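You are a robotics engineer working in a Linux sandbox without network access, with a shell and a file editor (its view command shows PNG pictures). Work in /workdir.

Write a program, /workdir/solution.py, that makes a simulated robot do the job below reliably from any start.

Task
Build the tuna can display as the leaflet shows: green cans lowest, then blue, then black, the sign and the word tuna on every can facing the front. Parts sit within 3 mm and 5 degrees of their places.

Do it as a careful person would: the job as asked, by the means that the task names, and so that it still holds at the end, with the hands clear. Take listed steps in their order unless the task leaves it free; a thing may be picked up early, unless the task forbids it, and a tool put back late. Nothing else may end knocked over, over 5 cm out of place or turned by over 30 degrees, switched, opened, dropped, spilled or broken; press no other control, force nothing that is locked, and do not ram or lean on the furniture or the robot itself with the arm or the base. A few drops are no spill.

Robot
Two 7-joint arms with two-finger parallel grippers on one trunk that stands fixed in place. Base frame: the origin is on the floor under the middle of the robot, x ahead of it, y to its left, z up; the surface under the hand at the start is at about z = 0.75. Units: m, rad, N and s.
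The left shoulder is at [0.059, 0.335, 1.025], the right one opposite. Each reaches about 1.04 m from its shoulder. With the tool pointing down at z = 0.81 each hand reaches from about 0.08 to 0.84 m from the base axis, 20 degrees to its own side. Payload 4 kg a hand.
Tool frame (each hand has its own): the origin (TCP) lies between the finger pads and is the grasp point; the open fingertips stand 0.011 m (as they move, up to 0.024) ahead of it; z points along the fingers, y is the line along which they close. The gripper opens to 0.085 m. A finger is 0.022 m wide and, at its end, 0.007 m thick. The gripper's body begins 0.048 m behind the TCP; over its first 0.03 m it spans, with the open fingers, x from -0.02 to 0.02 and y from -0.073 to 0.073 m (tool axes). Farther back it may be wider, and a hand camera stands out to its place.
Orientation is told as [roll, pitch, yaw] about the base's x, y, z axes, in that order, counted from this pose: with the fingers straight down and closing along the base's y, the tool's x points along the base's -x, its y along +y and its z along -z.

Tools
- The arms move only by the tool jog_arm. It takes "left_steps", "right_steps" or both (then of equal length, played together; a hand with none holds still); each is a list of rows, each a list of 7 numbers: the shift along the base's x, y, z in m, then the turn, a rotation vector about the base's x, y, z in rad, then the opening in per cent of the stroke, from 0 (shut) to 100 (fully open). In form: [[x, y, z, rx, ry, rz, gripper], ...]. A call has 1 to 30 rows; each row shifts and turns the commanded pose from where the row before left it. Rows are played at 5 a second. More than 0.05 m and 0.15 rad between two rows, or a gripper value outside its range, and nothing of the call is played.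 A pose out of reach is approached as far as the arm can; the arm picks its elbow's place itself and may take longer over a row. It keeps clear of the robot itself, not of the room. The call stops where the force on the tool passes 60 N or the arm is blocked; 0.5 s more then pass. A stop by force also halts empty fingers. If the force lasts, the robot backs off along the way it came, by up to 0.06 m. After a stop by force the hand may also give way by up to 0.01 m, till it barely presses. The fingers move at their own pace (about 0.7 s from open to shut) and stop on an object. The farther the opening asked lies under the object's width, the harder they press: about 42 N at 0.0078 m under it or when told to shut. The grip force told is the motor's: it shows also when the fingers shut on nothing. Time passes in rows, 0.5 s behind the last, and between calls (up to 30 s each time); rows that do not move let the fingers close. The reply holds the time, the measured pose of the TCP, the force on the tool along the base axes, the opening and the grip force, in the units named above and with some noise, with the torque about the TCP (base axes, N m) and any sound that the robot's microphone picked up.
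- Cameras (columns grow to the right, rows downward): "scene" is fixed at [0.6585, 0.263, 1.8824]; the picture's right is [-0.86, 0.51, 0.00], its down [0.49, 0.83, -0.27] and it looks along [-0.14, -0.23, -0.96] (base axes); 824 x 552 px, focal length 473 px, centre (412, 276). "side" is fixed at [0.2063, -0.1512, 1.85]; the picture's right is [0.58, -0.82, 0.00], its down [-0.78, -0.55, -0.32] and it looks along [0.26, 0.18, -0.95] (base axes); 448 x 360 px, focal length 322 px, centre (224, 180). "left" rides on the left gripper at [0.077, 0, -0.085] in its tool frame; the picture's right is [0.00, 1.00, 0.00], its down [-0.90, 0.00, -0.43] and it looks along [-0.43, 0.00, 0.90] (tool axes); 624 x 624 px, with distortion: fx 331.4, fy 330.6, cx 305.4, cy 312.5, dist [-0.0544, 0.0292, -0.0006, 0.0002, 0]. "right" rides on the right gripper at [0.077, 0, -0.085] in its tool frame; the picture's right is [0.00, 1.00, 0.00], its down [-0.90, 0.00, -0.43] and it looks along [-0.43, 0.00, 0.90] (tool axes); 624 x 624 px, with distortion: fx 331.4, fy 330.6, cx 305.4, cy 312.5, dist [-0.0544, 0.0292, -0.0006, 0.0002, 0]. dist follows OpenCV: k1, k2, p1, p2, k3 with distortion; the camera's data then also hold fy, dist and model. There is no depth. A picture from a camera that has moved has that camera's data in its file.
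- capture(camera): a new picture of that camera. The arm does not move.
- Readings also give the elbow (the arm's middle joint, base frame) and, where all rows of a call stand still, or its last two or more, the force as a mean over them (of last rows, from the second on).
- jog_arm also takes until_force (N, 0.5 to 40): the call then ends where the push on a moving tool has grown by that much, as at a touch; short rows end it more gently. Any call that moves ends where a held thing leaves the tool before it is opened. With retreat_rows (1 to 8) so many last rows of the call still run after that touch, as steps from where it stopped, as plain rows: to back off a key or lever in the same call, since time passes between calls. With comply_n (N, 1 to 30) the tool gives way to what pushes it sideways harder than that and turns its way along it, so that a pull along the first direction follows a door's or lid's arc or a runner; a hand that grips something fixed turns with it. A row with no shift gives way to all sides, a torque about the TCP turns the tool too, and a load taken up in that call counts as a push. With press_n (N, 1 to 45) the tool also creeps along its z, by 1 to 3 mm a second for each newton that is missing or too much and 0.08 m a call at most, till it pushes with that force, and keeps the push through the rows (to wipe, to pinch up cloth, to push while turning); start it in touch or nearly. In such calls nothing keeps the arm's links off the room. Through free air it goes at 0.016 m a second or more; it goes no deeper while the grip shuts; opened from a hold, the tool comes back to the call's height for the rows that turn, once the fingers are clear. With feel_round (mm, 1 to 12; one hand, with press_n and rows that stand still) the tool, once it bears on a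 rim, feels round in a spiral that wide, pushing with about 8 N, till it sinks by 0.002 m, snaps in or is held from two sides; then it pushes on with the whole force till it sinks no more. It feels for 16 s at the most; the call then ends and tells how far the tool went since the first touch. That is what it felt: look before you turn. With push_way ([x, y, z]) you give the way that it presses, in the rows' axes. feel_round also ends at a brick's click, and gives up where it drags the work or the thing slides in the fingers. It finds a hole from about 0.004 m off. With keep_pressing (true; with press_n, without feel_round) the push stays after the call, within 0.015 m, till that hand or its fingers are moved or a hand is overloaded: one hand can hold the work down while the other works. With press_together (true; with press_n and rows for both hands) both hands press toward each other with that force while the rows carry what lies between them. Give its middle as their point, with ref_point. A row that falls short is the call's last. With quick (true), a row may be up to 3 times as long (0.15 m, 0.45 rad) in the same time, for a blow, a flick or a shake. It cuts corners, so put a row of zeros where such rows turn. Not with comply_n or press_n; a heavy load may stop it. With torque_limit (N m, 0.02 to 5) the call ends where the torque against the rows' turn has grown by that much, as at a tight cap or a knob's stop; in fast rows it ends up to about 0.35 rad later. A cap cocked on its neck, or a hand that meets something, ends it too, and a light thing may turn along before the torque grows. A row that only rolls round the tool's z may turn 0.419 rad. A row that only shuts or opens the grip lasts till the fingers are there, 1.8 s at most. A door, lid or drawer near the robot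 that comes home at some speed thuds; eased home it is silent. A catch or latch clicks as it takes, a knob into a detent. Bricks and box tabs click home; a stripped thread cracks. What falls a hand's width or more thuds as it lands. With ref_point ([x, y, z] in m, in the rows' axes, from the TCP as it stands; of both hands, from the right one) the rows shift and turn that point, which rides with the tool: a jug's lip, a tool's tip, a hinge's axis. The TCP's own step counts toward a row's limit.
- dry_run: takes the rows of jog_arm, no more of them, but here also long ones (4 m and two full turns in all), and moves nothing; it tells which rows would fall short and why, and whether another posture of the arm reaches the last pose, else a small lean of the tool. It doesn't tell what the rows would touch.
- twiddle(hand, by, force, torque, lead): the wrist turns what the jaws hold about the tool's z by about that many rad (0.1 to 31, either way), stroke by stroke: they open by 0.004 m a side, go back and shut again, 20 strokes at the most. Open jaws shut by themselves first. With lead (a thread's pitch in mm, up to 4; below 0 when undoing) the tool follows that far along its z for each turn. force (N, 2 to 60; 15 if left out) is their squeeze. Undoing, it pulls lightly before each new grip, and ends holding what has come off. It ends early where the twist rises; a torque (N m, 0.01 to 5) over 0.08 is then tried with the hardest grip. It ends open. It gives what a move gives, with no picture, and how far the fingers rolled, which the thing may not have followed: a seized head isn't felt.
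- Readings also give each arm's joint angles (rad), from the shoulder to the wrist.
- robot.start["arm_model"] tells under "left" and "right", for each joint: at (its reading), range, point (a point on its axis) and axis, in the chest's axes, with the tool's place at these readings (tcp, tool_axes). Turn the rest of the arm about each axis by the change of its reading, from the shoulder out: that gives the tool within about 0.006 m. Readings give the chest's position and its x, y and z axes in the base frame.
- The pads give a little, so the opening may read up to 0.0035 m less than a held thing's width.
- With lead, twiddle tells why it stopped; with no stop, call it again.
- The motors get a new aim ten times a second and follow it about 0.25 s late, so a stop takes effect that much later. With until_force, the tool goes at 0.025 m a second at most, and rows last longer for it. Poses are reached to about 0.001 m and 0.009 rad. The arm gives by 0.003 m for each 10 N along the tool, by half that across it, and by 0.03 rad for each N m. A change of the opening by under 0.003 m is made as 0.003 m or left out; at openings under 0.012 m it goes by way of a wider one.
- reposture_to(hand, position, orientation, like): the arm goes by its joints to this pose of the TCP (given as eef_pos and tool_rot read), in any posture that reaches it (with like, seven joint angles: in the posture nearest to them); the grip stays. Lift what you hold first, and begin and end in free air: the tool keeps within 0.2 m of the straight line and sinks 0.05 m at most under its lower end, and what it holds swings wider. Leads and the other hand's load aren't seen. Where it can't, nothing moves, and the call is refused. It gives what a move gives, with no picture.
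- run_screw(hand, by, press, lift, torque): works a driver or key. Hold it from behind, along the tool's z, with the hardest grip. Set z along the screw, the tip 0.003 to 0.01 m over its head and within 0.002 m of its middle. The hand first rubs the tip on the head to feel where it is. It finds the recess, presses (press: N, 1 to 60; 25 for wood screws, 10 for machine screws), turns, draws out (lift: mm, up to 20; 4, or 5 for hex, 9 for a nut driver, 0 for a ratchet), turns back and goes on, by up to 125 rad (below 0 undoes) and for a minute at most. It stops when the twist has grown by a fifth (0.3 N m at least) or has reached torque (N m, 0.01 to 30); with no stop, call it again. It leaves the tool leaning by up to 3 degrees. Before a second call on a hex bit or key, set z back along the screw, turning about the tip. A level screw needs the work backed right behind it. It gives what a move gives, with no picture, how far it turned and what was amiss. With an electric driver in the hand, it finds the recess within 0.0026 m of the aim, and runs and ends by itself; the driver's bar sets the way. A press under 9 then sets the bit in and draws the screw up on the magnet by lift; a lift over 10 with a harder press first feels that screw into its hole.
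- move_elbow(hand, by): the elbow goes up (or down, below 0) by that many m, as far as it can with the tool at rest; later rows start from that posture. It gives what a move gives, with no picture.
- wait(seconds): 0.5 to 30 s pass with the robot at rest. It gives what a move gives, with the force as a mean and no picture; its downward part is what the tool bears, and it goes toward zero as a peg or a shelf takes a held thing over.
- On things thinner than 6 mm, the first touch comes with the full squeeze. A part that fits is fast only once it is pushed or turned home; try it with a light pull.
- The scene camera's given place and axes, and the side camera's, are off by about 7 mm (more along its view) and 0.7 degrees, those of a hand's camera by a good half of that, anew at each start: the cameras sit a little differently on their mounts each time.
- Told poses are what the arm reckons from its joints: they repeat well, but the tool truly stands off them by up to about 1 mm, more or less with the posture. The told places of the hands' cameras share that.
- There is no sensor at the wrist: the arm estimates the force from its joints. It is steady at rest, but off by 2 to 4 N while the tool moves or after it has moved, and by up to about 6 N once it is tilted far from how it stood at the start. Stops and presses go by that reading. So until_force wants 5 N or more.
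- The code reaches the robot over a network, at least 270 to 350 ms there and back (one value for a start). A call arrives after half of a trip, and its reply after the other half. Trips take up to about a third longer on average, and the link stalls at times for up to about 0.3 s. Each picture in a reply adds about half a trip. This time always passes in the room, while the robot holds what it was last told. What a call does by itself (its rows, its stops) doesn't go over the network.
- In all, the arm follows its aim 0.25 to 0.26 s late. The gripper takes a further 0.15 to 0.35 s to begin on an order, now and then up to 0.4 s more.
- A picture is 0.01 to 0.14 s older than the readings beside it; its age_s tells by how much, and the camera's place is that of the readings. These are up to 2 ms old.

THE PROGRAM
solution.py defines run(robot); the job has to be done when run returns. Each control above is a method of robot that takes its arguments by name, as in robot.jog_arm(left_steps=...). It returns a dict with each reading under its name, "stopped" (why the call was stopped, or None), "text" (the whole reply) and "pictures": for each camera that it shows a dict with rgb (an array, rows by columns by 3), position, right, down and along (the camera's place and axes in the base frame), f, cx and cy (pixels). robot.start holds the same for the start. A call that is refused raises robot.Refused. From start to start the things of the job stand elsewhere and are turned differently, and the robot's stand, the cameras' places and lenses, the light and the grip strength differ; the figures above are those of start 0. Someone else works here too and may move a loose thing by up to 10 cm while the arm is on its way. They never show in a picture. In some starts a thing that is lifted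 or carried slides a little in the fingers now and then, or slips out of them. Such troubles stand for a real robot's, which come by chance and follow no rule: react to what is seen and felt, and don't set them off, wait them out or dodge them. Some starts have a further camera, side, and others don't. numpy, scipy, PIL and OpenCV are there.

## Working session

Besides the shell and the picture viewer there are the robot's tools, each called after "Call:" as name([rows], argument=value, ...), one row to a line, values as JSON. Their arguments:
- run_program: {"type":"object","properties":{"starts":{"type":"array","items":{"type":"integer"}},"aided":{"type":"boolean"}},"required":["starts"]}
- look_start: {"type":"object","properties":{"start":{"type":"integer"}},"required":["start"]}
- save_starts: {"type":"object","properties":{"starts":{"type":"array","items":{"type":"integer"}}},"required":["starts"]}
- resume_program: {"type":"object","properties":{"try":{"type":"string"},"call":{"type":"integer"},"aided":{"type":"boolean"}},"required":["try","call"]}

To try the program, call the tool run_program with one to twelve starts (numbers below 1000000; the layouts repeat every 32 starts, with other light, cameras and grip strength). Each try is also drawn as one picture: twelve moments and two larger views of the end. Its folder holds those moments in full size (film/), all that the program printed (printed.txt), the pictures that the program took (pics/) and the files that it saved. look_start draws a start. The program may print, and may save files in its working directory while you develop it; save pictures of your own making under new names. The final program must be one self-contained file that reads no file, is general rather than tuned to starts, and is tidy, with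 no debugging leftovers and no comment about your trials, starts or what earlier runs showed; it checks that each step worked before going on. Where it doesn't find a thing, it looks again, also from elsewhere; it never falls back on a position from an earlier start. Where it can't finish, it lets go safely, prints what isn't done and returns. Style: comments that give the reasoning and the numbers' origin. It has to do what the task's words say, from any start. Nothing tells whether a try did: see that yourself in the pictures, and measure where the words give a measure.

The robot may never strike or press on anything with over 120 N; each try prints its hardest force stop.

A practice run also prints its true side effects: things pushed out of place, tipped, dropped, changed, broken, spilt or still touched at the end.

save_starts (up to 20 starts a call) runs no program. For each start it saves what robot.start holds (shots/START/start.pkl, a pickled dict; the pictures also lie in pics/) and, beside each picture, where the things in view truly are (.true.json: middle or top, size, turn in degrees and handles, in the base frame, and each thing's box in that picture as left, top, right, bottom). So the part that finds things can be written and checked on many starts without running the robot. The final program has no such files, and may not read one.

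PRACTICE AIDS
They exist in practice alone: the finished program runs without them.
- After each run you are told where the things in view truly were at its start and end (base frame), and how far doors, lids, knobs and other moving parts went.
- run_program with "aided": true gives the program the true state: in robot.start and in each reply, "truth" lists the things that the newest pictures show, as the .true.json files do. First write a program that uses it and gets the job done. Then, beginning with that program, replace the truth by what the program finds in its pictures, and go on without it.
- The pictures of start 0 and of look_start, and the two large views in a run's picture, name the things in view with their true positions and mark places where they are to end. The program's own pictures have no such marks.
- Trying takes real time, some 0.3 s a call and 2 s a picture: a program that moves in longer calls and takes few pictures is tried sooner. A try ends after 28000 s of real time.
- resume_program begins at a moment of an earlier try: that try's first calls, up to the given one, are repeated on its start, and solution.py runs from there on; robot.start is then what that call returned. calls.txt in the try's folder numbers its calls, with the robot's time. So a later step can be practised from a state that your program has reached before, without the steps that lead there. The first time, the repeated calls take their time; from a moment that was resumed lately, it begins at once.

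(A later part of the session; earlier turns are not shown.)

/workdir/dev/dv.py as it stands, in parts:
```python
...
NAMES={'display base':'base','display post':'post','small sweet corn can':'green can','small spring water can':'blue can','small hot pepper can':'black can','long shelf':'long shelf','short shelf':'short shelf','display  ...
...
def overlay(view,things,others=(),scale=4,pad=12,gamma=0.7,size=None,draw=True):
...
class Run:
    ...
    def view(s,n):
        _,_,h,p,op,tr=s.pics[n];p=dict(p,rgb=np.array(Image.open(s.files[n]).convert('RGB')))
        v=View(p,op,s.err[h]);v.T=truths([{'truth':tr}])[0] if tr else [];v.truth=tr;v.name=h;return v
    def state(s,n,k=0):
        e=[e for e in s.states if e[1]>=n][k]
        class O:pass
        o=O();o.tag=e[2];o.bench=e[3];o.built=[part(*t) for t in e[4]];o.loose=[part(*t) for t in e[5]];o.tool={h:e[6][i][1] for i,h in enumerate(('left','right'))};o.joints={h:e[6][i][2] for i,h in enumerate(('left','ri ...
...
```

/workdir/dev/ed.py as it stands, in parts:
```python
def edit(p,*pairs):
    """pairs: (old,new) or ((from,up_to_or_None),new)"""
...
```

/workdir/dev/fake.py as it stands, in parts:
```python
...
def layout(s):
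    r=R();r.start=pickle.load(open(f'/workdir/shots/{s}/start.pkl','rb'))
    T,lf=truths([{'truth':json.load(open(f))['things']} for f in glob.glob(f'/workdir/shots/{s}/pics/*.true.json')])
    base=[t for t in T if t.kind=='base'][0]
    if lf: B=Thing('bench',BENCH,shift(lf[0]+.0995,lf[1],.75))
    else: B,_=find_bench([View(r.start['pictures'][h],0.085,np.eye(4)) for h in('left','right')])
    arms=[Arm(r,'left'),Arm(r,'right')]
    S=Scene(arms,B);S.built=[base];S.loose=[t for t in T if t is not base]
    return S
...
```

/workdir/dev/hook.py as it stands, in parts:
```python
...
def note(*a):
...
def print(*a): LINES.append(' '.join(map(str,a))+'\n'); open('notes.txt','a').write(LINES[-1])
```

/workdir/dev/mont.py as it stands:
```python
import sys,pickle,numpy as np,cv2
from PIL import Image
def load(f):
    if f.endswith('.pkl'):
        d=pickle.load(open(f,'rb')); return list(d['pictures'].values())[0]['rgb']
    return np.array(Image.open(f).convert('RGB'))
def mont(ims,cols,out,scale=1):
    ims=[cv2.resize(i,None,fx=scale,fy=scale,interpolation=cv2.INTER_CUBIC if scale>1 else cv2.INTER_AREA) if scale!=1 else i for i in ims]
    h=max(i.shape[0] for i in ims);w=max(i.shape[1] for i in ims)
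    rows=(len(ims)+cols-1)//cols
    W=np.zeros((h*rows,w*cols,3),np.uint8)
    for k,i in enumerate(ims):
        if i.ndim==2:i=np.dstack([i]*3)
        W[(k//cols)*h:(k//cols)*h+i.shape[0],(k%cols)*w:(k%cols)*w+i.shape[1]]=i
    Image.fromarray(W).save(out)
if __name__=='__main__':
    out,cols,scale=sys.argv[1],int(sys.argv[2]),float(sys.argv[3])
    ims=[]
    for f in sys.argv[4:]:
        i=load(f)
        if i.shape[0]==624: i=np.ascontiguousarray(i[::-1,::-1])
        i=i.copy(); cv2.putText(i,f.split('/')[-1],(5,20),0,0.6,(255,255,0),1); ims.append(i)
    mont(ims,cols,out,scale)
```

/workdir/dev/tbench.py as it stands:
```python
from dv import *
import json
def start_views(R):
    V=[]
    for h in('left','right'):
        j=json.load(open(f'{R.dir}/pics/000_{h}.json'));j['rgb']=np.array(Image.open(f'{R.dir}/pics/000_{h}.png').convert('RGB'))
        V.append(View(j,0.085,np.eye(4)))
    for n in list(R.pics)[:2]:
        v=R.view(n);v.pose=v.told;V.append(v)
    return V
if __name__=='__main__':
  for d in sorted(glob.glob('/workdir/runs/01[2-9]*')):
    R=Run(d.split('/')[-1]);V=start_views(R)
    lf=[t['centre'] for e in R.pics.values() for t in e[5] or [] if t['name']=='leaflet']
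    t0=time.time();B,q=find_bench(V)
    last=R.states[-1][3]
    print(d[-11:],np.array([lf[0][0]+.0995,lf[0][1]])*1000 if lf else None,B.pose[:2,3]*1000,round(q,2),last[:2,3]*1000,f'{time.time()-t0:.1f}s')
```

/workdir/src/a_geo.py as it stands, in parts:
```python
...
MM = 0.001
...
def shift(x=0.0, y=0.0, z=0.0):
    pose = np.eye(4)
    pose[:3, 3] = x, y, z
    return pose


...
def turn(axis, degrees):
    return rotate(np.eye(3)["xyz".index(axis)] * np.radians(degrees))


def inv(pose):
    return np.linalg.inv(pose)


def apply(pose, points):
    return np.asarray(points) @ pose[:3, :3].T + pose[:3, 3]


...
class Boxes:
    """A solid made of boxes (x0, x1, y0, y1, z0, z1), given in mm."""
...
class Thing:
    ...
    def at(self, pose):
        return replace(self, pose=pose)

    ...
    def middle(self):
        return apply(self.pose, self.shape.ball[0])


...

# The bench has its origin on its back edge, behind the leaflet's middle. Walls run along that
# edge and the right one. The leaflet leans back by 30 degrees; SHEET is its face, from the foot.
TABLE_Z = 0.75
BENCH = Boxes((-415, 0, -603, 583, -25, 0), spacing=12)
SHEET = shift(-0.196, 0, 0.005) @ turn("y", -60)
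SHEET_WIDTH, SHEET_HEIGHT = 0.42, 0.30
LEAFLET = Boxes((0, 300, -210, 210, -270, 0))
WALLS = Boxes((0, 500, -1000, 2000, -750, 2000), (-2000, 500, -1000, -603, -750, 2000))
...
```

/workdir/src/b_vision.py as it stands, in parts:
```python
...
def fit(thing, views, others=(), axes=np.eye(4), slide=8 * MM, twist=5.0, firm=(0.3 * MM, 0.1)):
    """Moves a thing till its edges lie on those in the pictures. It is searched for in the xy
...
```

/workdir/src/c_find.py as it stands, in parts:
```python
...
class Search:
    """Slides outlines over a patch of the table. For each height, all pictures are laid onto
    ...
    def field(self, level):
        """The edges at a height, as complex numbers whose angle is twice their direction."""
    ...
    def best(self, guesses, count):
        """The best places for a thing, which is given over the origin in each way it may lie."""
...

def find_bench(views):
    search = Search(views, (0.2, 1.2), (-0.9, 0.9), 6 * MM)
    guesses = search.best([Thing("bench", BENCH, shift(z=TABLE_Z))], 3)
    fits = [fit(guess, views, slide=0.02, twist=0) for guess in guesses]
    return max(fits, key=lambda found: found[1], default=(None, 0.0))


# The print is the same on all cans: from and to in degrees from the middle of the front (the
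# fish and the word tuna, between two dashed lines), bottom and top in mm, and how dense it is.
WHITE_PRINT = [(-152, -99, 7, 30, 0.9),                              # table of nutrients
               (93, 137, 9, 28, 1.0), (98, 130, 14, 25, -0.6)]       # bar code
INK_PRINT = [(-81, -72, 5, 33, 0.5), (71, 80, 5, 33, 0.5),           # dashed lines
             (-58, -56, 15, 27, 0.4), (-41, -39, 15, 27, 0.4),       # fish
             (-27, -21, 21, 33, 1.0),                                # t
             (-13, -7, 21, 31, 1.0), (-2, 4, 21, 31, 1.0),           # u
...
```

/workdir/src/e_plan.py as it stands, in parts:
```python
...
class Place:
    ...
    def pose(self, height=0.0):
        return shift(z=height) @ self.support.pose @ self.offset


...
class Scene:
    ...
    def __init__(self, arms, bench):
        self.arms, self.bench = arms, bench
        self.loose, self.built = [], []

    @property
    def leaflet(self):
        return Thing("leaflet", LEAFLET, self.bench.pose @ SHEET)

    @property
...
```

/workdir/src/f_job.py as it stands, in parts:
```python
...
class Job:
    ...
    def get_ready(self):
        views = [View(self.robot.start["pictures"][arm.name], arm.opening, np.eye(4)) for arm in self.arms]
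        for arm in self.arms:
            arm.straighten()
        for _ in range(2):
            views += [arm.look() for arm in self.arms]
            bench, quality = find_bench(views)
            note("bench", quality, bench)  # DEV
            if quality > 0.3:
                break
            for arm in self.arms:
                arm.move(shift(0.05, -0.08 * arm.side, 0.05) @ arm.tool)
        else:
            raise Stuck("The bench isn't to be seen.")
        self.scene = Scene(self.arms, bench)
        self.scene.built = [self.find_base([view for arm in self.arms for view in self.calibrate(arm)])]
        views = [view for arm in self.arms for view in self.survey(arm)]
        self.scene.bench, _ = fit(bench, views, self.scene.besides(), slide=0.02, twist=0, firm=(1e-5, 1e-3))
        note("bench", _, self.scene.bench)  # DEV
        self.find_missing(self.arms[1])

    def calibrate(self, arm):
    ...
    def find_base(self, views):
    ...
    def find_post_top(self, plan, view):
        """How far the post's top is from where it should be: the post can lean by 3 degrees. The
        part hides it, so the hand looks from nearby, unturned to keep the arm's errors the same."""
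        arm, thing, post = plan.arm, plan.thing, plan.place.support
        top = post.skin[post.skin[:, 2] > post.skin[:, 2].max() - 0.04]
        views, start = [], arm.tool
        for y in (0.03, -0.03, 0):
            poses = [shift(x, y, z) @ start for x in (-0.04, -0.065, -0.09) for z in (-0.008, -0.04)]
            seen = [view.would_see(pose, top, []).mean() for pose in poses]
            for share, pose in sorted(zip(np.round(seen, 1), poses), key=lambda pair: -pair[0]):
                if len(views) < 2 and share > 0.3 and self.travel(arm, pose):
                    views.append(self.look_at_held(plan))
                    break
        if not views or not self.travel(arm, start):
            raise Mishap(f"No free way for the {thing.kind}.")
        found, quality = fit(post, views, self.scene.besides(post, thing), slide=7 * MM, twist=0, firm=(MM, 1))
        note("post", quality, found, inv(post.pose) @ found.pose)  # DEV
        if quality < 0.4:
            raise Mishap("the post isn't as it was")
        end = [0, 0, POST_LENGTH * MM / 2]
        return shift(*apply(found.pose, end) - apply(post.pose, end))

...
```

```bash
cd /workdir/dev && python3 - <<'E'
from ed import edit
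edit('src/c_find.py',(("def find_bench","# The print is"),'''def find_bench(views):
    """The bench, or None. Its long edges match anywhere along y, so its two ends are weighed alone."""
    search = Search(views, (0.2, 1.2), (-0.9, 0.9), 6 * MM)
    xs, ys = search.grid[:, 0, 0], search.grid[0, :, 1]
    for guess in search.best([Thing("bench", BENCH, shift(z=TABLE_Z))], 1):
        on_top = abs(xs - guess.middle[0]) < 0.19
        across = search.field(round(TABLE_Z / search.step))[on_top].real.mean(axis=0)
        ends = sum(np.interp(ys + end[0, 1], ys, across, 0, 0) for end in (BENCH.low, BENCH.high))
        if ends.max() > 0.5:  # other lines on the bench give up to 0.4
            return fit(guess.at(shift(guess.pose[0, 3], ys[ends.argmax()], TABLE_Z)), views, twist=0)[0]
    return None


'''))
edit('src/a_geo.py',('''# The bench has its origin on its back edge, behind the leaflet's middle. Walls run along that
# edge and the right one. The leaflet leans back by 30 degrees; SHEET is its face, from the foot.''','''# The bench has its origin on its back edge. Walls run along that edge and the right one. The
# leaflet leans back by 30 degrees; SHEET is its face, from the foot, to within 3 cm.'''),
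('''LEAFLET = Boxes((0, 300, -210, 210, -270, 0))''','''LEAFLET_FACE = Boxes((0, 300, -210, 210, -3, 0), spacing=6)
LEAFLET = Boxes((0, 300, -210, 210, -270, 0))  # with the room that its stand takes'''))
edit('src/e_plan.py',('''        self.loose, self.built = [], []

    @property
    def leaflet(self):
        return Thing("leaflet", LEAFLET, self.bench.pose @ SHEET)
''','''        self.leaflet = Thing("leaflet", LEAFLET, bench.pose @ SHEET)
        self.loose, self.built = [], []
'''))
edit('src/f_job.py',('''            bench, quality = find_bench(views)
            note("bench", quality, bench)  # DEV
            if quality > 0.3:''','''            bench = find_bench(views)
            note("bench", bench)  # DEV
            if bench:'''),
('''        self.scene.built = [self.find_base([view for arm in self.arms for view in self.calibrate(arm)])]
''','''        views = [view for arm in self.arms for view in self.calibrate(arm)]
        face = replace(self.scene.leaflet, shape=LEAFLET_FACE)
        self.scene.leaflet.pose = fit(face, views, slide=0.04, twist=3)[0].pose
        self.scene.built = [self.find_base(views)]
'''),('"the post isn\'t as it was"','"The post isn\'t as it was."'))
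E
sed -i 's/B,q=find_bench(V)/B=find_bench(V);q=0/' tbench.py; sed -i 's/B,_=find_bench(/B=find_bench(/' fake.py; python3 tbench.py | cut -c1-70; cd ..; grep -v EXTRA runs/013_start10/notes.txt | grep -n -A60 "PLAN sign" | cut -c1-200 | head -90
```

```text
/012_start1 [915.5  60. ] [918.49  53.13] 0 [916.    59.79] 0.2s
/012_start2 [865.5  60. ] [867.24  64.6 ] 0 [865.12  59.52] 0.2s
/012_start3 [915.5 -90. ] [914.99 -89.34] 0 [917.38 -89.23] 0.2s
/012_start4 [915.5 -40. ] [918.88 -46.6 ] 0 [916.41 -40.43] 0.2s
/012_start5 [868.5  24. ] [867.86  10.06] 0 [867.02  11.38] 0.2s
/012_start6 [869.5 -53. ] [862.77 -38.64] 0 [865.71 -40.13] 0.2s
/012_start7 [915.5 -40. ] [914.4  -36.23] 0 [916.27 -40.24] 0.2s
/012_start8 [871.5 -56. ] [865.08 -39.29] 0 [865.65 -37.44] 0.2s
013_start10 [865.5 -90. ] [870.4  -90.82] 0 [867.74 -90.4 ] 0.2s
013_start11 [865.5  10. ] [866.39  13.78] 0 [865.7  10. ] 0.2s
013_start12 [969.5  36. ] [967.07   5.69] 0 [966.7    9.19] 0.2s
013_start13 [915.5  10. ] [921.97  12.1 ] 0 [915.55  10.44] 0.2s
013_start14 [868.5  -1. ] [861.24   9.17] 0 [865.55  10.84] 0.2s
013_start15 [915.5  10. ] [922.04  15.78] 0 [916.61  10.28] 0.2s
013_start36 [915.5 -40. ] [913.21 -40.13] 0 [915.13 -37.88] 0.2s
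013_start37 [868.5  23. ] [861.11  11.53] 0 [865.44  10.75] 0.2s
013_start39 [915.5 -40. ] [914.26 -38.84] 0 [916.37 -41.26] 0.2s
/013_start9 [915.5 110. ] [913.52 106.47] 0 [913.43 216.51] 0.2s
206:630/628 t1239 PLAN sign right post 90.00 25.00
207-641/641 t1261 pick 0.90 sign err[0.7 -0.5 0.5] -0.3d
208-642/641 t1264 gripped 24.10 [-1.7 -0.1 1.2]
209-647/647 t1274 held 0.90 sign err[0.4 0.1 0.5] 0.4d tilt1 [0.2 2.6 -0.9][0.4 0.0 0.3]
210-651/651 t1278 held 0.89 sign err[0.2 -0.3 0.4] 0.4d tilt1 [0.3 2.5 -0.9][0.4 0.0 0.3]
211-655/655 t1282 held 0.89 sign err[0.3 0.1 -0.0] 0.3d tilt1 [-0.0 2.4 -0.8][0.5 -0.0 0.2]
212-657/655 t1286 post 0.90 post err[-0.1 -2.0 0.7] 0.0d tilt2 [-3.1 -2.8 0.7][-0.7 -2.1 0.0]
213-657/655 t1286 miss [-58.9 -25.3 12.5][0.5 -0.1 0.3]
214-660/660 t1291 held 0.89 sign err[0.2 0.8 0.7] 0.1d tilt1 [0.2 2.8 -1.1][0.6 0.0 0.1]
215-   SLID sign [ 0.2  2.8 -1.1] 0.6
216-660/660 t1291 miss [65.9 28.2 6.9][0.5 -0.2 0.1]
217-663/663 t1298 held 0.89 sign err[0.3 0.1 0.4] 0.0d [0.0 -0.4 0.1][0.0 -0.0 0.1]
218-663/663 t1298 miss [-0.4 0.5 -0.3][0.1 -0.2 0.0]
219-666/666 t1302 held 0.87 sign err[0.2 -0.1 1.0] 0.0d [-0.0 -0.4 0.2][0.0 0.0 0.1]
220-666/666 t1302 miss [0.3 0.0 0.4][-0.4 0.0 0.0]
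221-669/666 t1308 down False [-2.3 -0.2 2.4] [0.4 -0.1 0.8]
222-671/671 t1309 held 0.90 sign err[0.5 0.4 0.5] 0.0d [0.1 -0.3 0.4][-0.0 -0.1 -0.0]
223-671/671 t1309 seat [0.6 -0.2 -0.1][0.0 -0.1 0.0]
224-684/684 t1332 support 0.93 base err[-0.1 0.4 0.2] 0.0d [0.2 -0.0 0.3][-0.0 -0.0 0.0]
225-684/684 t1332 review 0.90 sign err[4.7 0.5 -1.0] -0.4d [5.1 -0.3 -1.3][-0.2 -0.9 -0.4]
226-   BAD? sign
227:686/684 t1338 PLAN sign right post 90.00 15.00
228-697/697 t1360 pick 0.86 sign err[0.4 0.3 0.8] -0.0d
229-698/697 t1362 gripped 24.40 [-2.5 -0.8 1.2]
230-703/703 t1368 held 0.79 sign err[0.1 -0.1 1.4] -0.1d [0.2 -0.0 -1.1][-0.5 0.3 0.0]
231-707/707 t1372 held 0.88 sign err[0.2 0.5 0.8] -0.1d [0.2 0.4 -1.3][-0.4 0.5 0.1]
232-711/711 t1377 held 0.82 sign err[0.6 0.5 0.1] -0.2d tilt1 [0.2 0.3 -1.3][-0.5 0.5 0.1]
233-713/711 t1380 post 0.96 post err[1.3 0.4 -0.5] 0.0d [1.2 -0.4 -0.5][-0.1 -0.3 0.0]
234-713/711 t1380 miss [-64.8 -27.8 13.8][-0.5 0.2 -0.2]
235-716/716 t1386 held 0.93 sign err[0.4 0.1 0.3] -0.1d [0.0 0.1 -1.8][-0.5 0.4 0.1]
236-716/716 t1386 miss [65.2 27.5 7.6][-0.3 -0.4 -0.1]
237-719/719 t1393 held 0.80 sign err[0.2 -0.7 1.6] 0.2d [0.1 -0.7 -0.2][-0.5 0.2 0.1]
238-719/719 t1393 miss [-0.6 0.0 2.0][0.0 -0.1 0.2]
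239-722/722 t1397 held 0.81 sign err[0.6 -1.1 2.0] 0.2d [0.1 -1.0 0.1][-0.8 0.2 0.0]
240-722/722 t1397 miss [-0.3 -0.5 0.5][-0.2 -0.1 0.2]
241-725/722 t1402 down False [-0.2 -0.7 5.4] [0.3 0.0 3.9]
242-727/727 t1404 held 0.74 sign err[0.3 -1.3 1.9] -0.1d tilt1 [0.0 -0.8 -0.4][-0.5 0.2 0.0]
243-727/727 t1404 seat [0.2 0.2 2.4][0.3 0.1 -0.1]
244-   RETRY sign
245-730/730 t1408 held 0.86 sign err[0.1 -0.3 1.4] -0.0d tilt1 [0.2 0.2 -1.1][-0.4 0.2 0.0]
246-734/734 t1413 held 0.88 sign err[0.7 -0.1 1.1] 0.1d tilt1 [0.4 0.4 -1.5][-0.4 0.2 0.1]
247-738/738 t1417 held 0.88 sign err[0.3 0.1 0.7] 0.1d tilt1 [0.2 0.1 -1.6][-0.4 0.1 0.1]
248-740/738 t1420 post 0.99 post err[1.3 0.3 -0.1] 0.0d [1.1 -0.6 -0.0][-0.1 -0.3 0.0]
249-740/738 t1420 miss [-66.2 -28.0 -1.1][0.4 0.4 0.1]
250-743/743 t1427 held 0.92 sign err[0.5 0.7 0.5] 0.0d [0.4 0.5 -1.7][-0.4 0.2 0.1]
251-743/743 t1427 miss [66.5 29.1 8.5][0.1 -0.3 -0.0]
252-746/746 t1433 held 0.81 sign err[0.7 -0.8 1.8] -0.2d [0.1 -1.0 -0.7][-1.0 0.2 -0.1]
253-746/746 t1433 miss [0.1 -1.4 0.9][-0.6 -0.3 -0.2]
254-749/749 t1437 held 0.79 sign err[0.6 -1.2 2.3] -0.3d tilt1 [0.0 -1.8 -0.1][-1.4 0.2 -0.1]
255-749/749 t1437 miss [-0.2 -0.7 0.3][-0.3 0.1 -0.4]
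256-752/752 t1441 held 0.89 sign err[1.0 0.3 1.0] -0.6d tilt1 [0.2 0.1 -1.1][-0.4 0.1 0.1]
257-755/752 t1447 down False [0.7 -1.6 4.1] [0.2 -0.1 2.2]
258-757/757 t1448 held 0.71 sign err[0.1 -1.0 2.7] -0.0d [0.2 -0.3 0.4][0.1 -0.0 0.2]
259-757/757 t1448 seat [-0.0 -0.4 2.8][0.6 0.0 -0.1]
260-   RETRY sign
261-760/760 t1452 held 0.82 sign err[1.0 -0.2 1.5] -0.2d [0.3 -0.2 -1.1][-0.7 0.2 -0.0]
262-764/764 t1457 held 0.87 sign err[0.9 0.0 0.3] -0.1d [0.3 0.2 -1.4][-0.3 0.1 -0.0]
263-768/768 t1462 held 0.89 sign err[0.5 -0.2 0.3] -0.2d tilt1 [0.0 0.2 -1.3][-0.4 0.0 0.1]
264-770/768 t1465 post 0.98 post err[1.1 -0.0 0.2] 0.0d [0.9 -0.9 0.2][-0.1 -0.2 0.0]
265-770/768 t1465 miss [-66.8 -26.4 0.2][0.4 0.2 -0.2]
266-773/773 t1471 held 0.90 sign err[0.6 0.5 1.1] 0.3d [0.3 0.5 -1.5][-0.4 0.1 0.0]
267-773/773 t1471 miss [66.4 29.6 7.7][-0.1 0.1 0.2]
268-776/776 t1478 held 0.86 sign err[0.1 -0.0 0.5] -0.2d [0.0 0.2 -1.7][-0.4 0.1 -0.0]
269-776/776 t1478 miss [-0.8 -0.8 0.3][-0.4 0.1 -0.2]
270-779/779 t1482 held 0.88 sign err[1.0 0.5 1.6] 0.2d [0.2 0.2 -1.0][-0.4 0.1 0.0]
271-779/779 t1482 miss [0.2 -0.2 0.4][-0.1 -0.0 0.2]
272-782/779 t1488 down False [0.1 -1.3 4.6] [0.1 -0.2 1.8]
273-784/784 t1489 held 0.87 sign err[1.0 0.4 0.8] 0.2d [0.2 0.2 -1.2][-0.3 0.0 0.0]
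274-784/784 t1489 seat [0.1 -0.2 0.6][0.1 -0.2 0.2]
275-797/797 t1511 support 0.94 base err[0.1 0.2 0.3] 0.1d [0.1 -0.2 0.3][-0.0 -0.0 0.0]
276-797/797 t1511 review 0.90 sign err[5.0 0.6 -1.0] -0.5d [5.2 -0.0 -1.3][-0.1 -0.9 -0.5]
277-   BAD? sign
278:799/797 t1515 PLAN sign right post 90.00 15.00
279-810/810 t1536 pick 0.84 sign err[0.6 0.7 0.8] -0.5d
280-811/810 t1539 gripped 24.40 [-1.2 -1.0 1.0]
281-816/816 t1544 held 0.74 sign err[1.1 -0.8 1.6] 0.1d tilt1 [0.2 -0.7 0.2][0.5 0.4 -0.0]
282-820/820 t1548 held 0.87 sign err[0.9 0.0 0.2] 0.1d tilt1 [0.1 -0.1 -1.5][0.3 0.5 0.0]
283-824/824 t1553 held 0.80 sign err[0.4 -0.1 0.1] 0.1d tilt1 [0.1 -0.1 -0.8][0.2 0.4 0.1]
284-826/824 t1556 post 0.24 post err[42.5 18.3 -23.0] 2.1d tilt19 [0.2 0.6 0.0][0.1 0.0 -0.0]
285-the post isn't as it was
286-853/853 t1600 survey sign err[1.9 -0.2 -0.1] -0.0d
287:856/853 t1611 PLAN sign right post -90.00 15.00
288-866/866 t1627 pick 0.94 sign err[1.3 0.0 0.6] 0.1d
289-867/866 t1630 gripped 24.10 [2.5 -0.9 0.5]
290-872/872 t1638 held 0.89 sign err[1.0 0.4 0.3] 0.4d [0.2 0.1 1.6][0.2 0.0 0.0]
291-876/876 t1642 held 0.87 sign err[1.1 0.5 0.1] 0.4d [0.2 0.2 1.2][0.2 0.0 0.0]
292-880/880 t1647 held 0.89 sign err[0.7 0.4 0.8] 0.3d [0.2 0.2 0.9][0.2 0.0 0.1]
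293-882/880 t1650 post 0.26 post err[390.7 33.6 763.0] 14.0d tilt169 [0.4 -1.1 0.0][0.1 0.1 -0.0]
294-the post isn't as it was
295-908/908 t1690 survey sign err[1.1 0.1 0.1] -0.3d
```

```bash
cd /workdir/dev && cat > tdisp.py <<'E'
# how the built parts sit relative to the base over a run (truth)
from dv import *
SEAT={'post':(33.5,.846),'long shelf':(-1,.807),'short shelf':(-1,.852),'sign':(33.5,.933)}
R=Run(sys.argv[1]);last=None;cur={}
tags={e[1]:e[2] for e in R.states}
for n,e in R.pics.items():
    for t in e[5] or []:
        k=NAMES.get(t['name'])
        if k in SEAT or k=='base': cur[k]=t
    if 'base' not in cur: continue
    b=cur['base'];B=inv(shift(*b['centre'][:2])@turn('z',b['yaw']+90));o=[f"base {b['centre'][:2]} {b['yaw']+90}"]
    for k,(x,z) in SEAT.items():
        if k in cur:
            p=(apply(B,cur[k]['centre'])-[x*MM,0,z])*1000
            if np.hypot(*p[:2])<60 and abs(p[2])<(60 if k=='post' else 8): o.append(f"{k[:5]} {p.round().astype(int)} t{cur[k]['tilt']}")
    o=' | '.join(o)
    if o!=last: print(n,tags.get(n,''),o)
    last=o
E
python3 tdisp.py 013_start10 | head -50
```

```text
4  base [0.579, -0.1] 1.0
134 miss base [0.579, -0.1] 1.0 | post [ 1 -1 54] t1
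137 miss base [0.579, -0.1] 1.0 | post [ 0 -1 33] t0
142 seat base [0.579, -0.1] 1.0 | post [1 0 0] t0
405 seat base [0.579, -0.1] 1.0 | post [-4 -2  0] t3 | long  [-1 -2  1] t0
417  base [0.579, -0.1] 1.0 | post [-3 -1  0] t2 | long  [-1 -1  0] t0
445 seat base [0.579, -0.1] 1.0 | post [-3 -1  0] t3 | long  [-1 -1  0] t0
479  base [0.579, -0.1] 1.0 | post [-3 -1  0] t2 | long  [-1 -1  0] t0
551 seat base [0.579, -0.1] 1.0 | post [-3 -1  0] t2 | long  [-1 -1  0] t0 | short [-3 -1  0] t0
671 seat base [0.579, -0.1] 1.0 | post [-1 -1  0] t0 | long  [-1 -1  0] t0 | short [-1 -1  0] t0 | sign [ 0 -1  0] t0
703 held base [0.579, -0.1] 1.0 | post [ 0 -1  0] t0 | long  [ 1 -1  0] t0 | short [1 0 0] t0
727 seat base [0.579, -0.1] 1.0 | post [1 0 0] t0 | long  [ 1 -1  0] t0 | short [1 0 0] t0 | sign [1 1 0] t1
730 held base [0.579, -0.1] 1.0 | post [ 0 -1  0] t0 | long  [ 1 -1  0] t0 | short [1 0 0] t0
757 seat base [0.579, -0.1] 1.0 | post [ 0 -1  0] t0 | long  [ 1 -1  0] t0 | short [1 0 0] t0 | sign [1 0 0] t0
760 held base [0.579, -0.1] 1.0 | post [ 0 -1  0] t0 | long  [ 1 -1  0] t0 | short [1 0 0] t0
784 seat base [0.579, -0.1] 1.0 | post [ 0 -1  0] t0 | long  [ 1 -1  0] t0 | short [1 0 0] t0 | sign [-1 -1  0] t0
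793  base [0.579, -0.1] 1.0 | post [ 0 -1  0] t0 | long  [ 1 -1  0] t0 | short [1 0 0] t0 | sign [ 0 -1  0] t0
816 held base [0.579, -0.1] 1.0 | post [ 3 -1 30] t2 | long  [ 6 -1  0] t0 | short [ 5 -1  0] t0
820 held base [0.579, -0.1] 1.0 | post [-41  23  23] t18 | long  [-24  17   4] t10 | short [-38  22   2] t10
824 held base [0.579, -0.1] 1.0 | post [-42 -17  23] t19 | long  [-25  -7   5] t12 | short [-38 -13   3] t13
841  base [0.579, -0.1] 1.0
880 held base [0.579, -0.1] 1.0 | sign [-41 -30   4] t0
896  base [0.579, -0.1] 1.0
935 held base [0.579, -0.1] 1.0 | sign [-40 -30   5] t0
951  base [0.579, -0.1] 1.0
990 held base [0.579, -0.1] 1.0 | sign [-40 -30   5] t0
1006  base [0.579, -0.1] 1.0
1100 held base [0.579, -0.1] 1.0 | sign [-40 -30   7] t0
1116  base [0.579, -0.1] 1.0
1155 held base [0.579, -0.1] 1.0 | sign [-41 -31   4] t1
1171  base [0.579, -0.1] 1.0
1210 held base [0.579, -0.1] 1.0 | sign [-39 -30   5] t0
1226  base [0.579, -0.1] 1.0
```

```bash
cd /workdir && grep -v EXTRA runs/013_start39/notes.txt | grep -v " held \| miss \| support " | cut -c1-170 | sed -n 6,200p | grep -n -m12 -B3 -A3 "^The\|^the\|STOP\|BAD\|RETRY" | head -70; cd dev;  python3 tdisp.py 013_start39 | head -30
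```

```text
6-117/114 t227 down False [-0.1 1.9 2.7] [-0.6 0.4 1.3]
7-119/119 t228 seat [-0.6 0.4 0.7][0.1 -0.1 -0.1]
8-121/119 t233 no route right True [360.0 -330.0 1080.0][31.3 177.3 0.0]
9:   STOP 123 stopped in row 20 (right hand): the arm was blocked; the commanded pose is now the measured one stopped in row 20 [0.7, 0.8, 1.2] -0.96
10:The right arm was stopped in row 20 (right hand): the arm was blocked; the commanded pose is now the measured one.
11-123/119 t243 no route right True [360.0 -330.0 1080.0][31.3 177.3 0.0]
12-   REFUSED reposture 0 [-1.168  0.623 -1.918  1.752 -2.557 -1.618 -0.716]
13-137/137 t278 review 0.97 post err[2.4 -2.0 -1.7] 0.4d [1.5 0.3 -0.4][-0.0 0.1 0.0]
--
42-   SLID long shelf [-25.5   0.1  -0.2] 21.7
43-291/290 t581 down False [-2.7 0.3 6.8] [-0.7 -0.9 4.7]
44-293/293 t582 seat [0.9 -0.2 124.7][-0.1 -0.2 0.0]
45:   RETRY long shelf
46-No free way for the long shelf.
47-321/321 t627 survey long shelf err[1.4 -1.7 0.6] -0.7d
48-323/321 t635 PLAN long shelf left post -0.00 35.00
--
54-363 stop stopped in row 4  [-2.1, -0.2, 3.3] 0.253
55-363/361 t706 down True [-2.1 -0.2 3.3] [0.7 -0.1 115.8]
56-365/365 t708 seat [-0.1 0.3 120.0][0.2 0.1 -0.2]
57:   RETRY long shelf
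58-378/376 t725 post 0.35 post err[-0.6 -1.1 -0.1] -0.4d [-0.5 -0.4 0.3][-0.1 0.0 -0.0]
59:the post isn't as it was
60-403/403 t767 survey long shelf err[0.6 -2.3 0.6] -0.8d
61-405/403 t776 PLAN long shelf left post -0.00 35.00
62-415/415 t793 pick 0.75 long shelf err[0.1 -1.4 1.0] -0.4d
--
66-438/437 t839 down False [-1.6 1.4 6.9] [-0.0 -0.3 4.7]
67-   SLID long shelf [-9.4 -0.1 -1. ] 0.4
68-440/440 t840 seat [-8.6 -0.8 123.8][-0.2 -0.1 -0.3]
69:   RETRY long shelf
70-No free way for the long shelf.
71-468/468 t884 survey long shelf err[0.8 -1.4 0.5] -0.2d
72-470/468 t892 PLAN long shelf left post -0.00 35.00
--
77-503 stop stopped in row 6  [-2.1, -0.1, 1.5] 0.599
78-503/502 t954 down True [-2.1 -0.1 1.5] [0.3 0.0 4.5]
79-505/505 t955 seat [-0.5 -0.2 124.6][0.0 -0.1 -0.1]
80:   RETRY long shelf
81-No free way for the long shelf.
82-534/534 t1005 survey long shelf err[0.9 -1.6 0.6] -0.2d
83-537/534 t1016 PLAN long shelf left post -0.00 35.00
--
89-576/575 t1088 down False [-1.4 0.8 7.1] [-0.2 0.1 6.4]
90-   SLID long shelf [ 6.  -0.   4.8] 3.0
91-578/578 t1089 seat [12.4 -0.2 130.3][-0.3 -3.1 -0.0]
92:   RETRY long shelf
93-No free way for the long shelf.
94-607/607 t1137 survey long shelf err[0.5 -1.4 0.6] -0.3d
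95-610/607 t1148 PLAN long shelf left post -0.00 35.00
--
100-646 stop stopped in row 7  [-2.5, 0.8, 1.0] 0.419
101-646/645 t1214 down True [-2.5 0.8 1.0] [0.6 -0.4 5.3]
102-648/648 t1215 seat [0.5 -0.7 125.3][-0.1 -0.0 -0.2]
103:   RETRY long shelf
104-No free way for the long shelf.
105-676/676 t1259 survey long shelf err[0.9 -2.1 0.7] -0.3d
106-679/676 t1270 PLAN long shelf left post -0.00 35.00
--
111-715 stop stopped in row 6  [-1.2, 0.4, 2.7] 0.632
112-715/714 t1335 down True [-1.2 0.4 2.7] [-0.3 -0.7 4.5]
113-717/717 t1337 seat [1.4 -0.7 124.5][0.0 0.2 0.2]
114:   RETRY long shelf
115-No free way for the long shelf.
116-746/746 t1383 survey long shelf err[1.4 -2.1 0.6] -0.2d
117-749/746 t1394 PLAN long shelf left post -0.00 35.00
--
167-1070/1067 t1982 down False [-0.1 -0.1 0.1] [0.0 0.3 1.4]
168-1072/1072 t1983 seat [-0.2 0.3 0.7][0.1 0.1 0.3]
169-1087/1087 t2011 review 0.87 sign err[3.5 -1.1 -1.7] -0.9d [3.2 -0.1 -0.4][-0.4 -1.5 -1.2]
4  base [0.615, -0.026] 5.0
111 miss base [0.615, -0.026] 5.0 | post [ 1 -1 55] t1
114 miss base [0.615, -0.026] 5.0 | post [ 2  0 33] t0
119 seat base [0.615, -0.026] 5.0 | post [1 0 0] t0
293 seat base [0.615, -0.026] 5.0 | post [5 0 0] t3
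296 held base [0.615, -0.026] 5.0 | post [0 0 0] t0
355 miss base [0.615, -0.026] 5.0 | post [4 0 0] t3
365 seat base [0.615, -0.026] 5.0 | post [4 0 0] t2
368 held base [0.615, -0.026] 5.0 | post [ 1 -1  0] t0
440 seat base [0.615, -0.026] 5.0 | post [ 5 -1  0] t3
443 held base [0.615, -0.026] 5.0 | post [ 1 -1  0] t0
505 seat base [0.615, -0.026] 5.0 | post [ 4 -1  0] t3
508 held base [0.615, -0.026] 5.0 | post [ 4 -1  0] t2
578 seat base [0.615, -0.026] 5.0 | post [ 4 -1  0] t3
581 held base [0.615, -0.026] 5.0 | post [ 4 -1  0] t2
595  base [0.615, -0.026] 5.0 | post [ 1 -1  0] t0
648 seat base [0.615, -0.026] 5.0 | post [4 0 0] t3
651 held base [0.615, -0.026] 5.0 | post [3 0 0] t2
664  base [0.615, -0.026] 5.0 | post [ 1 -1  0] t0
717 seat base [0.615, -0.026] 5.0 | post [ 4 -1  0] t3
720 held base [0.615, -0.026] 5.0 | post [ 0 -1  0] t0
734  base [0.615, -0.026] 5.0 | post [ 1 -1  0] t0
786 seat base [0.615, -0.026] 5.0 | post [ 1 -1  0] t0 | long  [ 1 -1  1] t0
795  base [0.615, -0.026] 5.0 | post [ 0 -1  0] t1 | long  [ 0 -1  0] t0
945 seat base [0.615, -0.026] 5.0 | post [ 1 -1  0] t0 | long  [ 0 -1  0] t0 | short [ 1 -1  0] t0
955  base [0.615, -0.026] 5.0 | post [ 0 -1  0] t0 | long  [ 0 -1  0] t0 | short [ 1 -1  0] t0
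1017 seat base [0.615, -0.026] 5.0 | post [ 0 -1  0] t0 | long  [ 0 -1  0] t0 | short [ 0 -1  0] t0
1055 held base [0.615, -0.026] 5.0 | post [ 0 -1  0] t0 | long  [ 0 -1  0] t0 | short [ 0 -1  0] t0 | sign [-36  33  -2] t1
1059 held base [0.615, -0.026] 5.0 | post [ 0 -1  0] t0 | long  [ 0 -1  0] t0 | short [ 0 -1  0] t0
1072 seat base [0.615, -0.026] 5.0 | post [ 1 -1  0] t0 | long  [ 0 -1  0] t0 | short [ 1 -1  0] t0 | sign [ 2 -1  0] t0
```

```bash
cd /workdir && grep -v EXTRA runs/013_start39/notes.txt | awk '/PLAN long/{c++} c>=1&&c<=2' | cut -c1-150 | head -48; echo ...; grep -v EXTRA runs/013_start39/notes.txt | awk '/review 0.87 sign/{c++} c>=1' | cut -c1-150 | head -30
```

```text
258/256 t521 PLAN long shelf left post -0.00 35.00
268/268 t537 pick 0.76 long shelf err[1.2 -1.2 0.8] -0.3d
269/268 t540 gripped 46.00 [-1.3 -0.3 1.1]
274/274 t550 held 0.67 long shelf err[0.3 -0.8 0.3] -0.1d [0.1 -0.1 0.5][-0.1 0.1 0.3]
278/278 t555 held 0.71 long shelf err[0.3 -0.3 0.1] -0.1d [0.3 0.1 0.2][-0.1 0.1 0.3]
282/282 t560 held 0.72 long shelf err[-0.5 -0.8 0.1] -0.1d [0.2 0.2 0.3][-0.1 0.1 0.3]
284/282 t563 post 0.84 post err[1.3 -0.8 0.1] 0.6d [1.4 0.7 0.6][0.0 0.0 -0.0]
284/282 t563 miss [-90.5 5.3 -17.7][0.0 0.1 0.3]
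287/287 t570 held 0.80 long shelf err[-21.0 -2.2 11.9] -0.6d [-25.5 0.1 -0.2][0.1 21.7 0.1]
   SLID long shelf [-25.5   0.1  -0.2] 21.7
287/287 t570 miss [65.2 -6.2 39.2][0.2 21.4 -0.1]
290/290 t578 held 0.81 long shelf err[-24.9 -2.2 3.3] -0.3d tilt22 [-0.6 0.1 -0.2][-0.2 -0.2 0.2]
290/290 t578 miss [-0.1 -0.5 0.7][-0.0 -0.0 0.1]
291/290 t581 down False [-2.7 0.3 6.8] [-0.7 -0.9 4.7]
293/293 t582 held 0.82 long shelf err[-24.4 -2.6 3.2] -0.4d tilt22 [-0.4 0.1 -0.1][-0.2 -0.2 0.2]
293/293 t582 seat [0.9 -0.2 124.7][-0.1 -0.2 0.0]
   RETRY long shelf
296/296 t586 held 0.80 long shelf err[-24.7 -2.1 4.1] -0.4d tilt22 [-0.5 0.1 0.0][-0.2 -0.3 0.2]
No free way for the long shelf.
321/321 t627 survey long shelf err[1.4 -1.7 0.6] -0.7d
323/321 t635 PLAN long shelf left post -0.00 35.00
333/333 t652 pick 0.76 long shelf err[0.9 -1.1 0.8] -0.6d
334/333 t656 gripped 46.00 [-0.6 0.5 -0.3]
339/339 t666 held 0.67 long shelf err[0.3 -0.7 0.6] -0.3d [-1.1 -0.1 -0.1][0.1 0.0 0.2]
343/343 t671 held 0.69 long shelf err[0.9 -0.7 0.6] -0.2d [-0.4 -0.2 -0.0][0.2 0.2 0.3]
347/347 t675 held 0.71 long shelf err[2.8 0.7 -1.1] -0.4d [1.1 0.6 -0.4][0.1 -1.0 0.1]
349/347 t679 post 0.83 post err[0.7 -1.2 0.3] -0.4d [-0.2 0.5 0.7][-0.0 -0.0 0.0]
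349/347 t679 miss [-88.2 6.8 -19.3][0.2 -1.1 -0.0]
352/352 t686 held 0.65 long shelf err[-3.9 -0.7 17.7] -0.7d tilt1 [-9.9 0.0 4.9][0.5 21.9 -0.1]
   SLID long shelf [-9.9  0.   4.9] 21.9
352/352 t686 miss [78.6 -7.5 43.0][0.2 22.7 -0.3]
355/355 t694 held 0.69 long shelf err[-11.2 -1.4 14.9] -0.3d tilt22 [-1.1 -0.0 -0.7][-0.1 0.1 -0.0]
355/355 t694 miss [-0.7 -1.3 1.0][0.0 0.2 0.1]
358/358 t698 held 0.67 long shelf err[-11.0 -1.2 14.9] -0.3d tilt22 [-0.7 -0.0 -0.7][-0.0 0.1 -0.0]
358/358 t698 miss [0.7 0.8 1.2][0.1 -0.2 0.1]
361/361 t702 held 0.74 long shelf err[-6.2 -1.1 14.4] -0.3d tilt22 [3.6 -0.0 -0.7][-0.2 0.1 0.0]
   SLID long shelf [ 3.6 -0.  -0.7] 0.3
363 stop stopped in row 4  [-2.1, -0.2, 3.3] 0.253
363/361 t706 down True [-2.1 -0.2 3.3] [0.7 -0.1 115.8]
365/365 t708 held 0.64 long shelf err[-6.4 -1.0 14.8] -0.6d tilt22 [0.1 0.0 0.2][0.1 0.0 0.0]
365/365 t708 seat [-0.1 0.3 120.0][0.2 0.1 -0.2]
   RETRY long shelf
368/368 t712 held 0.68 long shelf err[-6.7 -0.7 13.9] -0.6d tilt22 [-0.4 0.0 -0.1][0.1 -0.0 -0.0]
372/372 t717 held 0.72 long shelf err[-7.2 -1.1 14.1] -0.6d tilt22 [-0.9 -0.0 0.1][0.1 -0.2 -0.0]
376/376 t721 held 0.68 long shelf err[-6.7 -1.2 14.5] -0.6d tilt22 [-0.5 -0.0 0.1][0.1 -0.1 -0.0]
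378/376 t725 post 0.35 post err[-0.6 -1.1 -0.1] -0.4d [-0.5 -0.4 0.3][-0.1 0.0 -0.0]
the post isn't as it was
403/403 t767 survey long shelf err[0.6 -2.3 0.6] -0.8d
...
1087/1087 t2011 review 0.87 sign err[3.5 -1.1 -1.7] -0.9d [3.2 -0.1 -0.4][-0.4 -1.5 -1.2]
   BAD? sign
1090/1087 t2020 PLAN sign left post -90.00 15.00
1101/1101 t2041 pick 0.66 sign err[0.2 -1.5 1.8] 0.6d
1102/1101 t2044 gripped 24.00 [-4.2 -0.4 1.3]
1107/1107 t2050 held 0.63 sign err[-0.1 -0.6 5.4] -0.4d [0.1 0.9 3.5][-0.9 0.2 -0.4]
   SLID sign [0.1 0.9 3.5] 1.0
1111/1111 t2054 held 0.71 sign err[0.6 -1.6 1.7] -0.3d [0.5 -1.1 -3.8][0.8 0.3 0.1]
   SLID sign [ 0.5 -1.1 -3.8] 0.9
1115/1115 t2059 held 0.85 sign err[0.9 -2.0 0.9] -0.2d [-0.1 0.2 -0.4][0.1 0.4 0.0]
1117/1115 t2062 post 0.98 post err[-0.2 -1.2 0.2] -0.7d [-1.3 0.4 0.7][0.2 0.1 0.0]
1117/1115 t2062 miss [-64.3 -25.9 12.7][-0.1 0.2 -0.6]
1120/1120 t2069 held 0.82 sign err[0.1 -2.5 0.5] 0.3d [-0.0 0.2 -0.4][0.1 0.2 0.1]
1120/1120 t2069 miss [66.4 25.0 8.3][0.2 -0.4 -0.1]
1123/1123 t2076 held 0.84 sign err[1.0 -1.5 0.9] 0.3d [0.1 0.1 -0.8][0.1 0.2 0.1]
1123/1123 t2076 miss [-0.1 -0.1 -0.3][-0.1 0.0 -0.1]
1126/1123 t2082 down False [-0.8 -0.6 0.5] [0.5 -0.3 1.4]
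1128/1128 t2083 held 0.81 sign err[0.5 -1.6 0.5] 0.2d [0.0 0.2 -0.8][0.1 0.2 0.0]
1128/1128 t2083 seat [0.3 -0.2 0.3][-0.1 -0.0 -0.1]
1142/1142 t2110 support 0.88 base err[-0.1 -1.8 -0.2] -0.5d [-1.0 0.5 0.3][-0.1 -0.0 0.2]
1142/1142 t2110 review 0.87 sign err[4.0 -0.7 -1.3] -0.7d [5.3 -0.4 -1.1][-0.4 -0.6 -1.3]
   BAD? sign
1145/1142 t2120 PLAN sign left post -90.00 15.00
1156/1156 t2141 pick 0.90 sign err[-0.1 -1.7 0.8] 0.3d
1157/1156 t2144 gripped 24.40 [-3.1 0.4 0.9]
1162/1162 t2149 held 0.59 sign err[0.5 -10.1 25.3] -0.5d [0.1 -20.9 24.8][-27.5 0.1 0.1]
   SLID sign [  0.1 -20.9  24.8] 27.5
1166/1166 t2154 held 0.54 sign err[-0.3 -0.8 4.5] -0.5d [0.0 29.2 -10.4][27.0 -0.0 -0.4]
   SLID sign [  0.   29.2 -10.4] 27.0
   SHORT [ 0.49   0.817 -0.056  0.901 -0.162  1.255 -2.136]
```

```bash
cd /workdir/dev && python3 - <<'E'
from dv import *
R=Run('013_start39');ims=[]
for n in (274,287,290,1107,1115,1162):
    ims.append(overlay(R.view(n),R.state(n).found,size=520,pad=40))
v=[n for n in R.pics if 1128<n<=1142]
st=R.state(1142,1)
ims+=[overlay(R.view(n),st.found,size=520,pad=30) for n in v]
mont(ims,3,'m.png',0.9)
E
```

```text
(no output)
```

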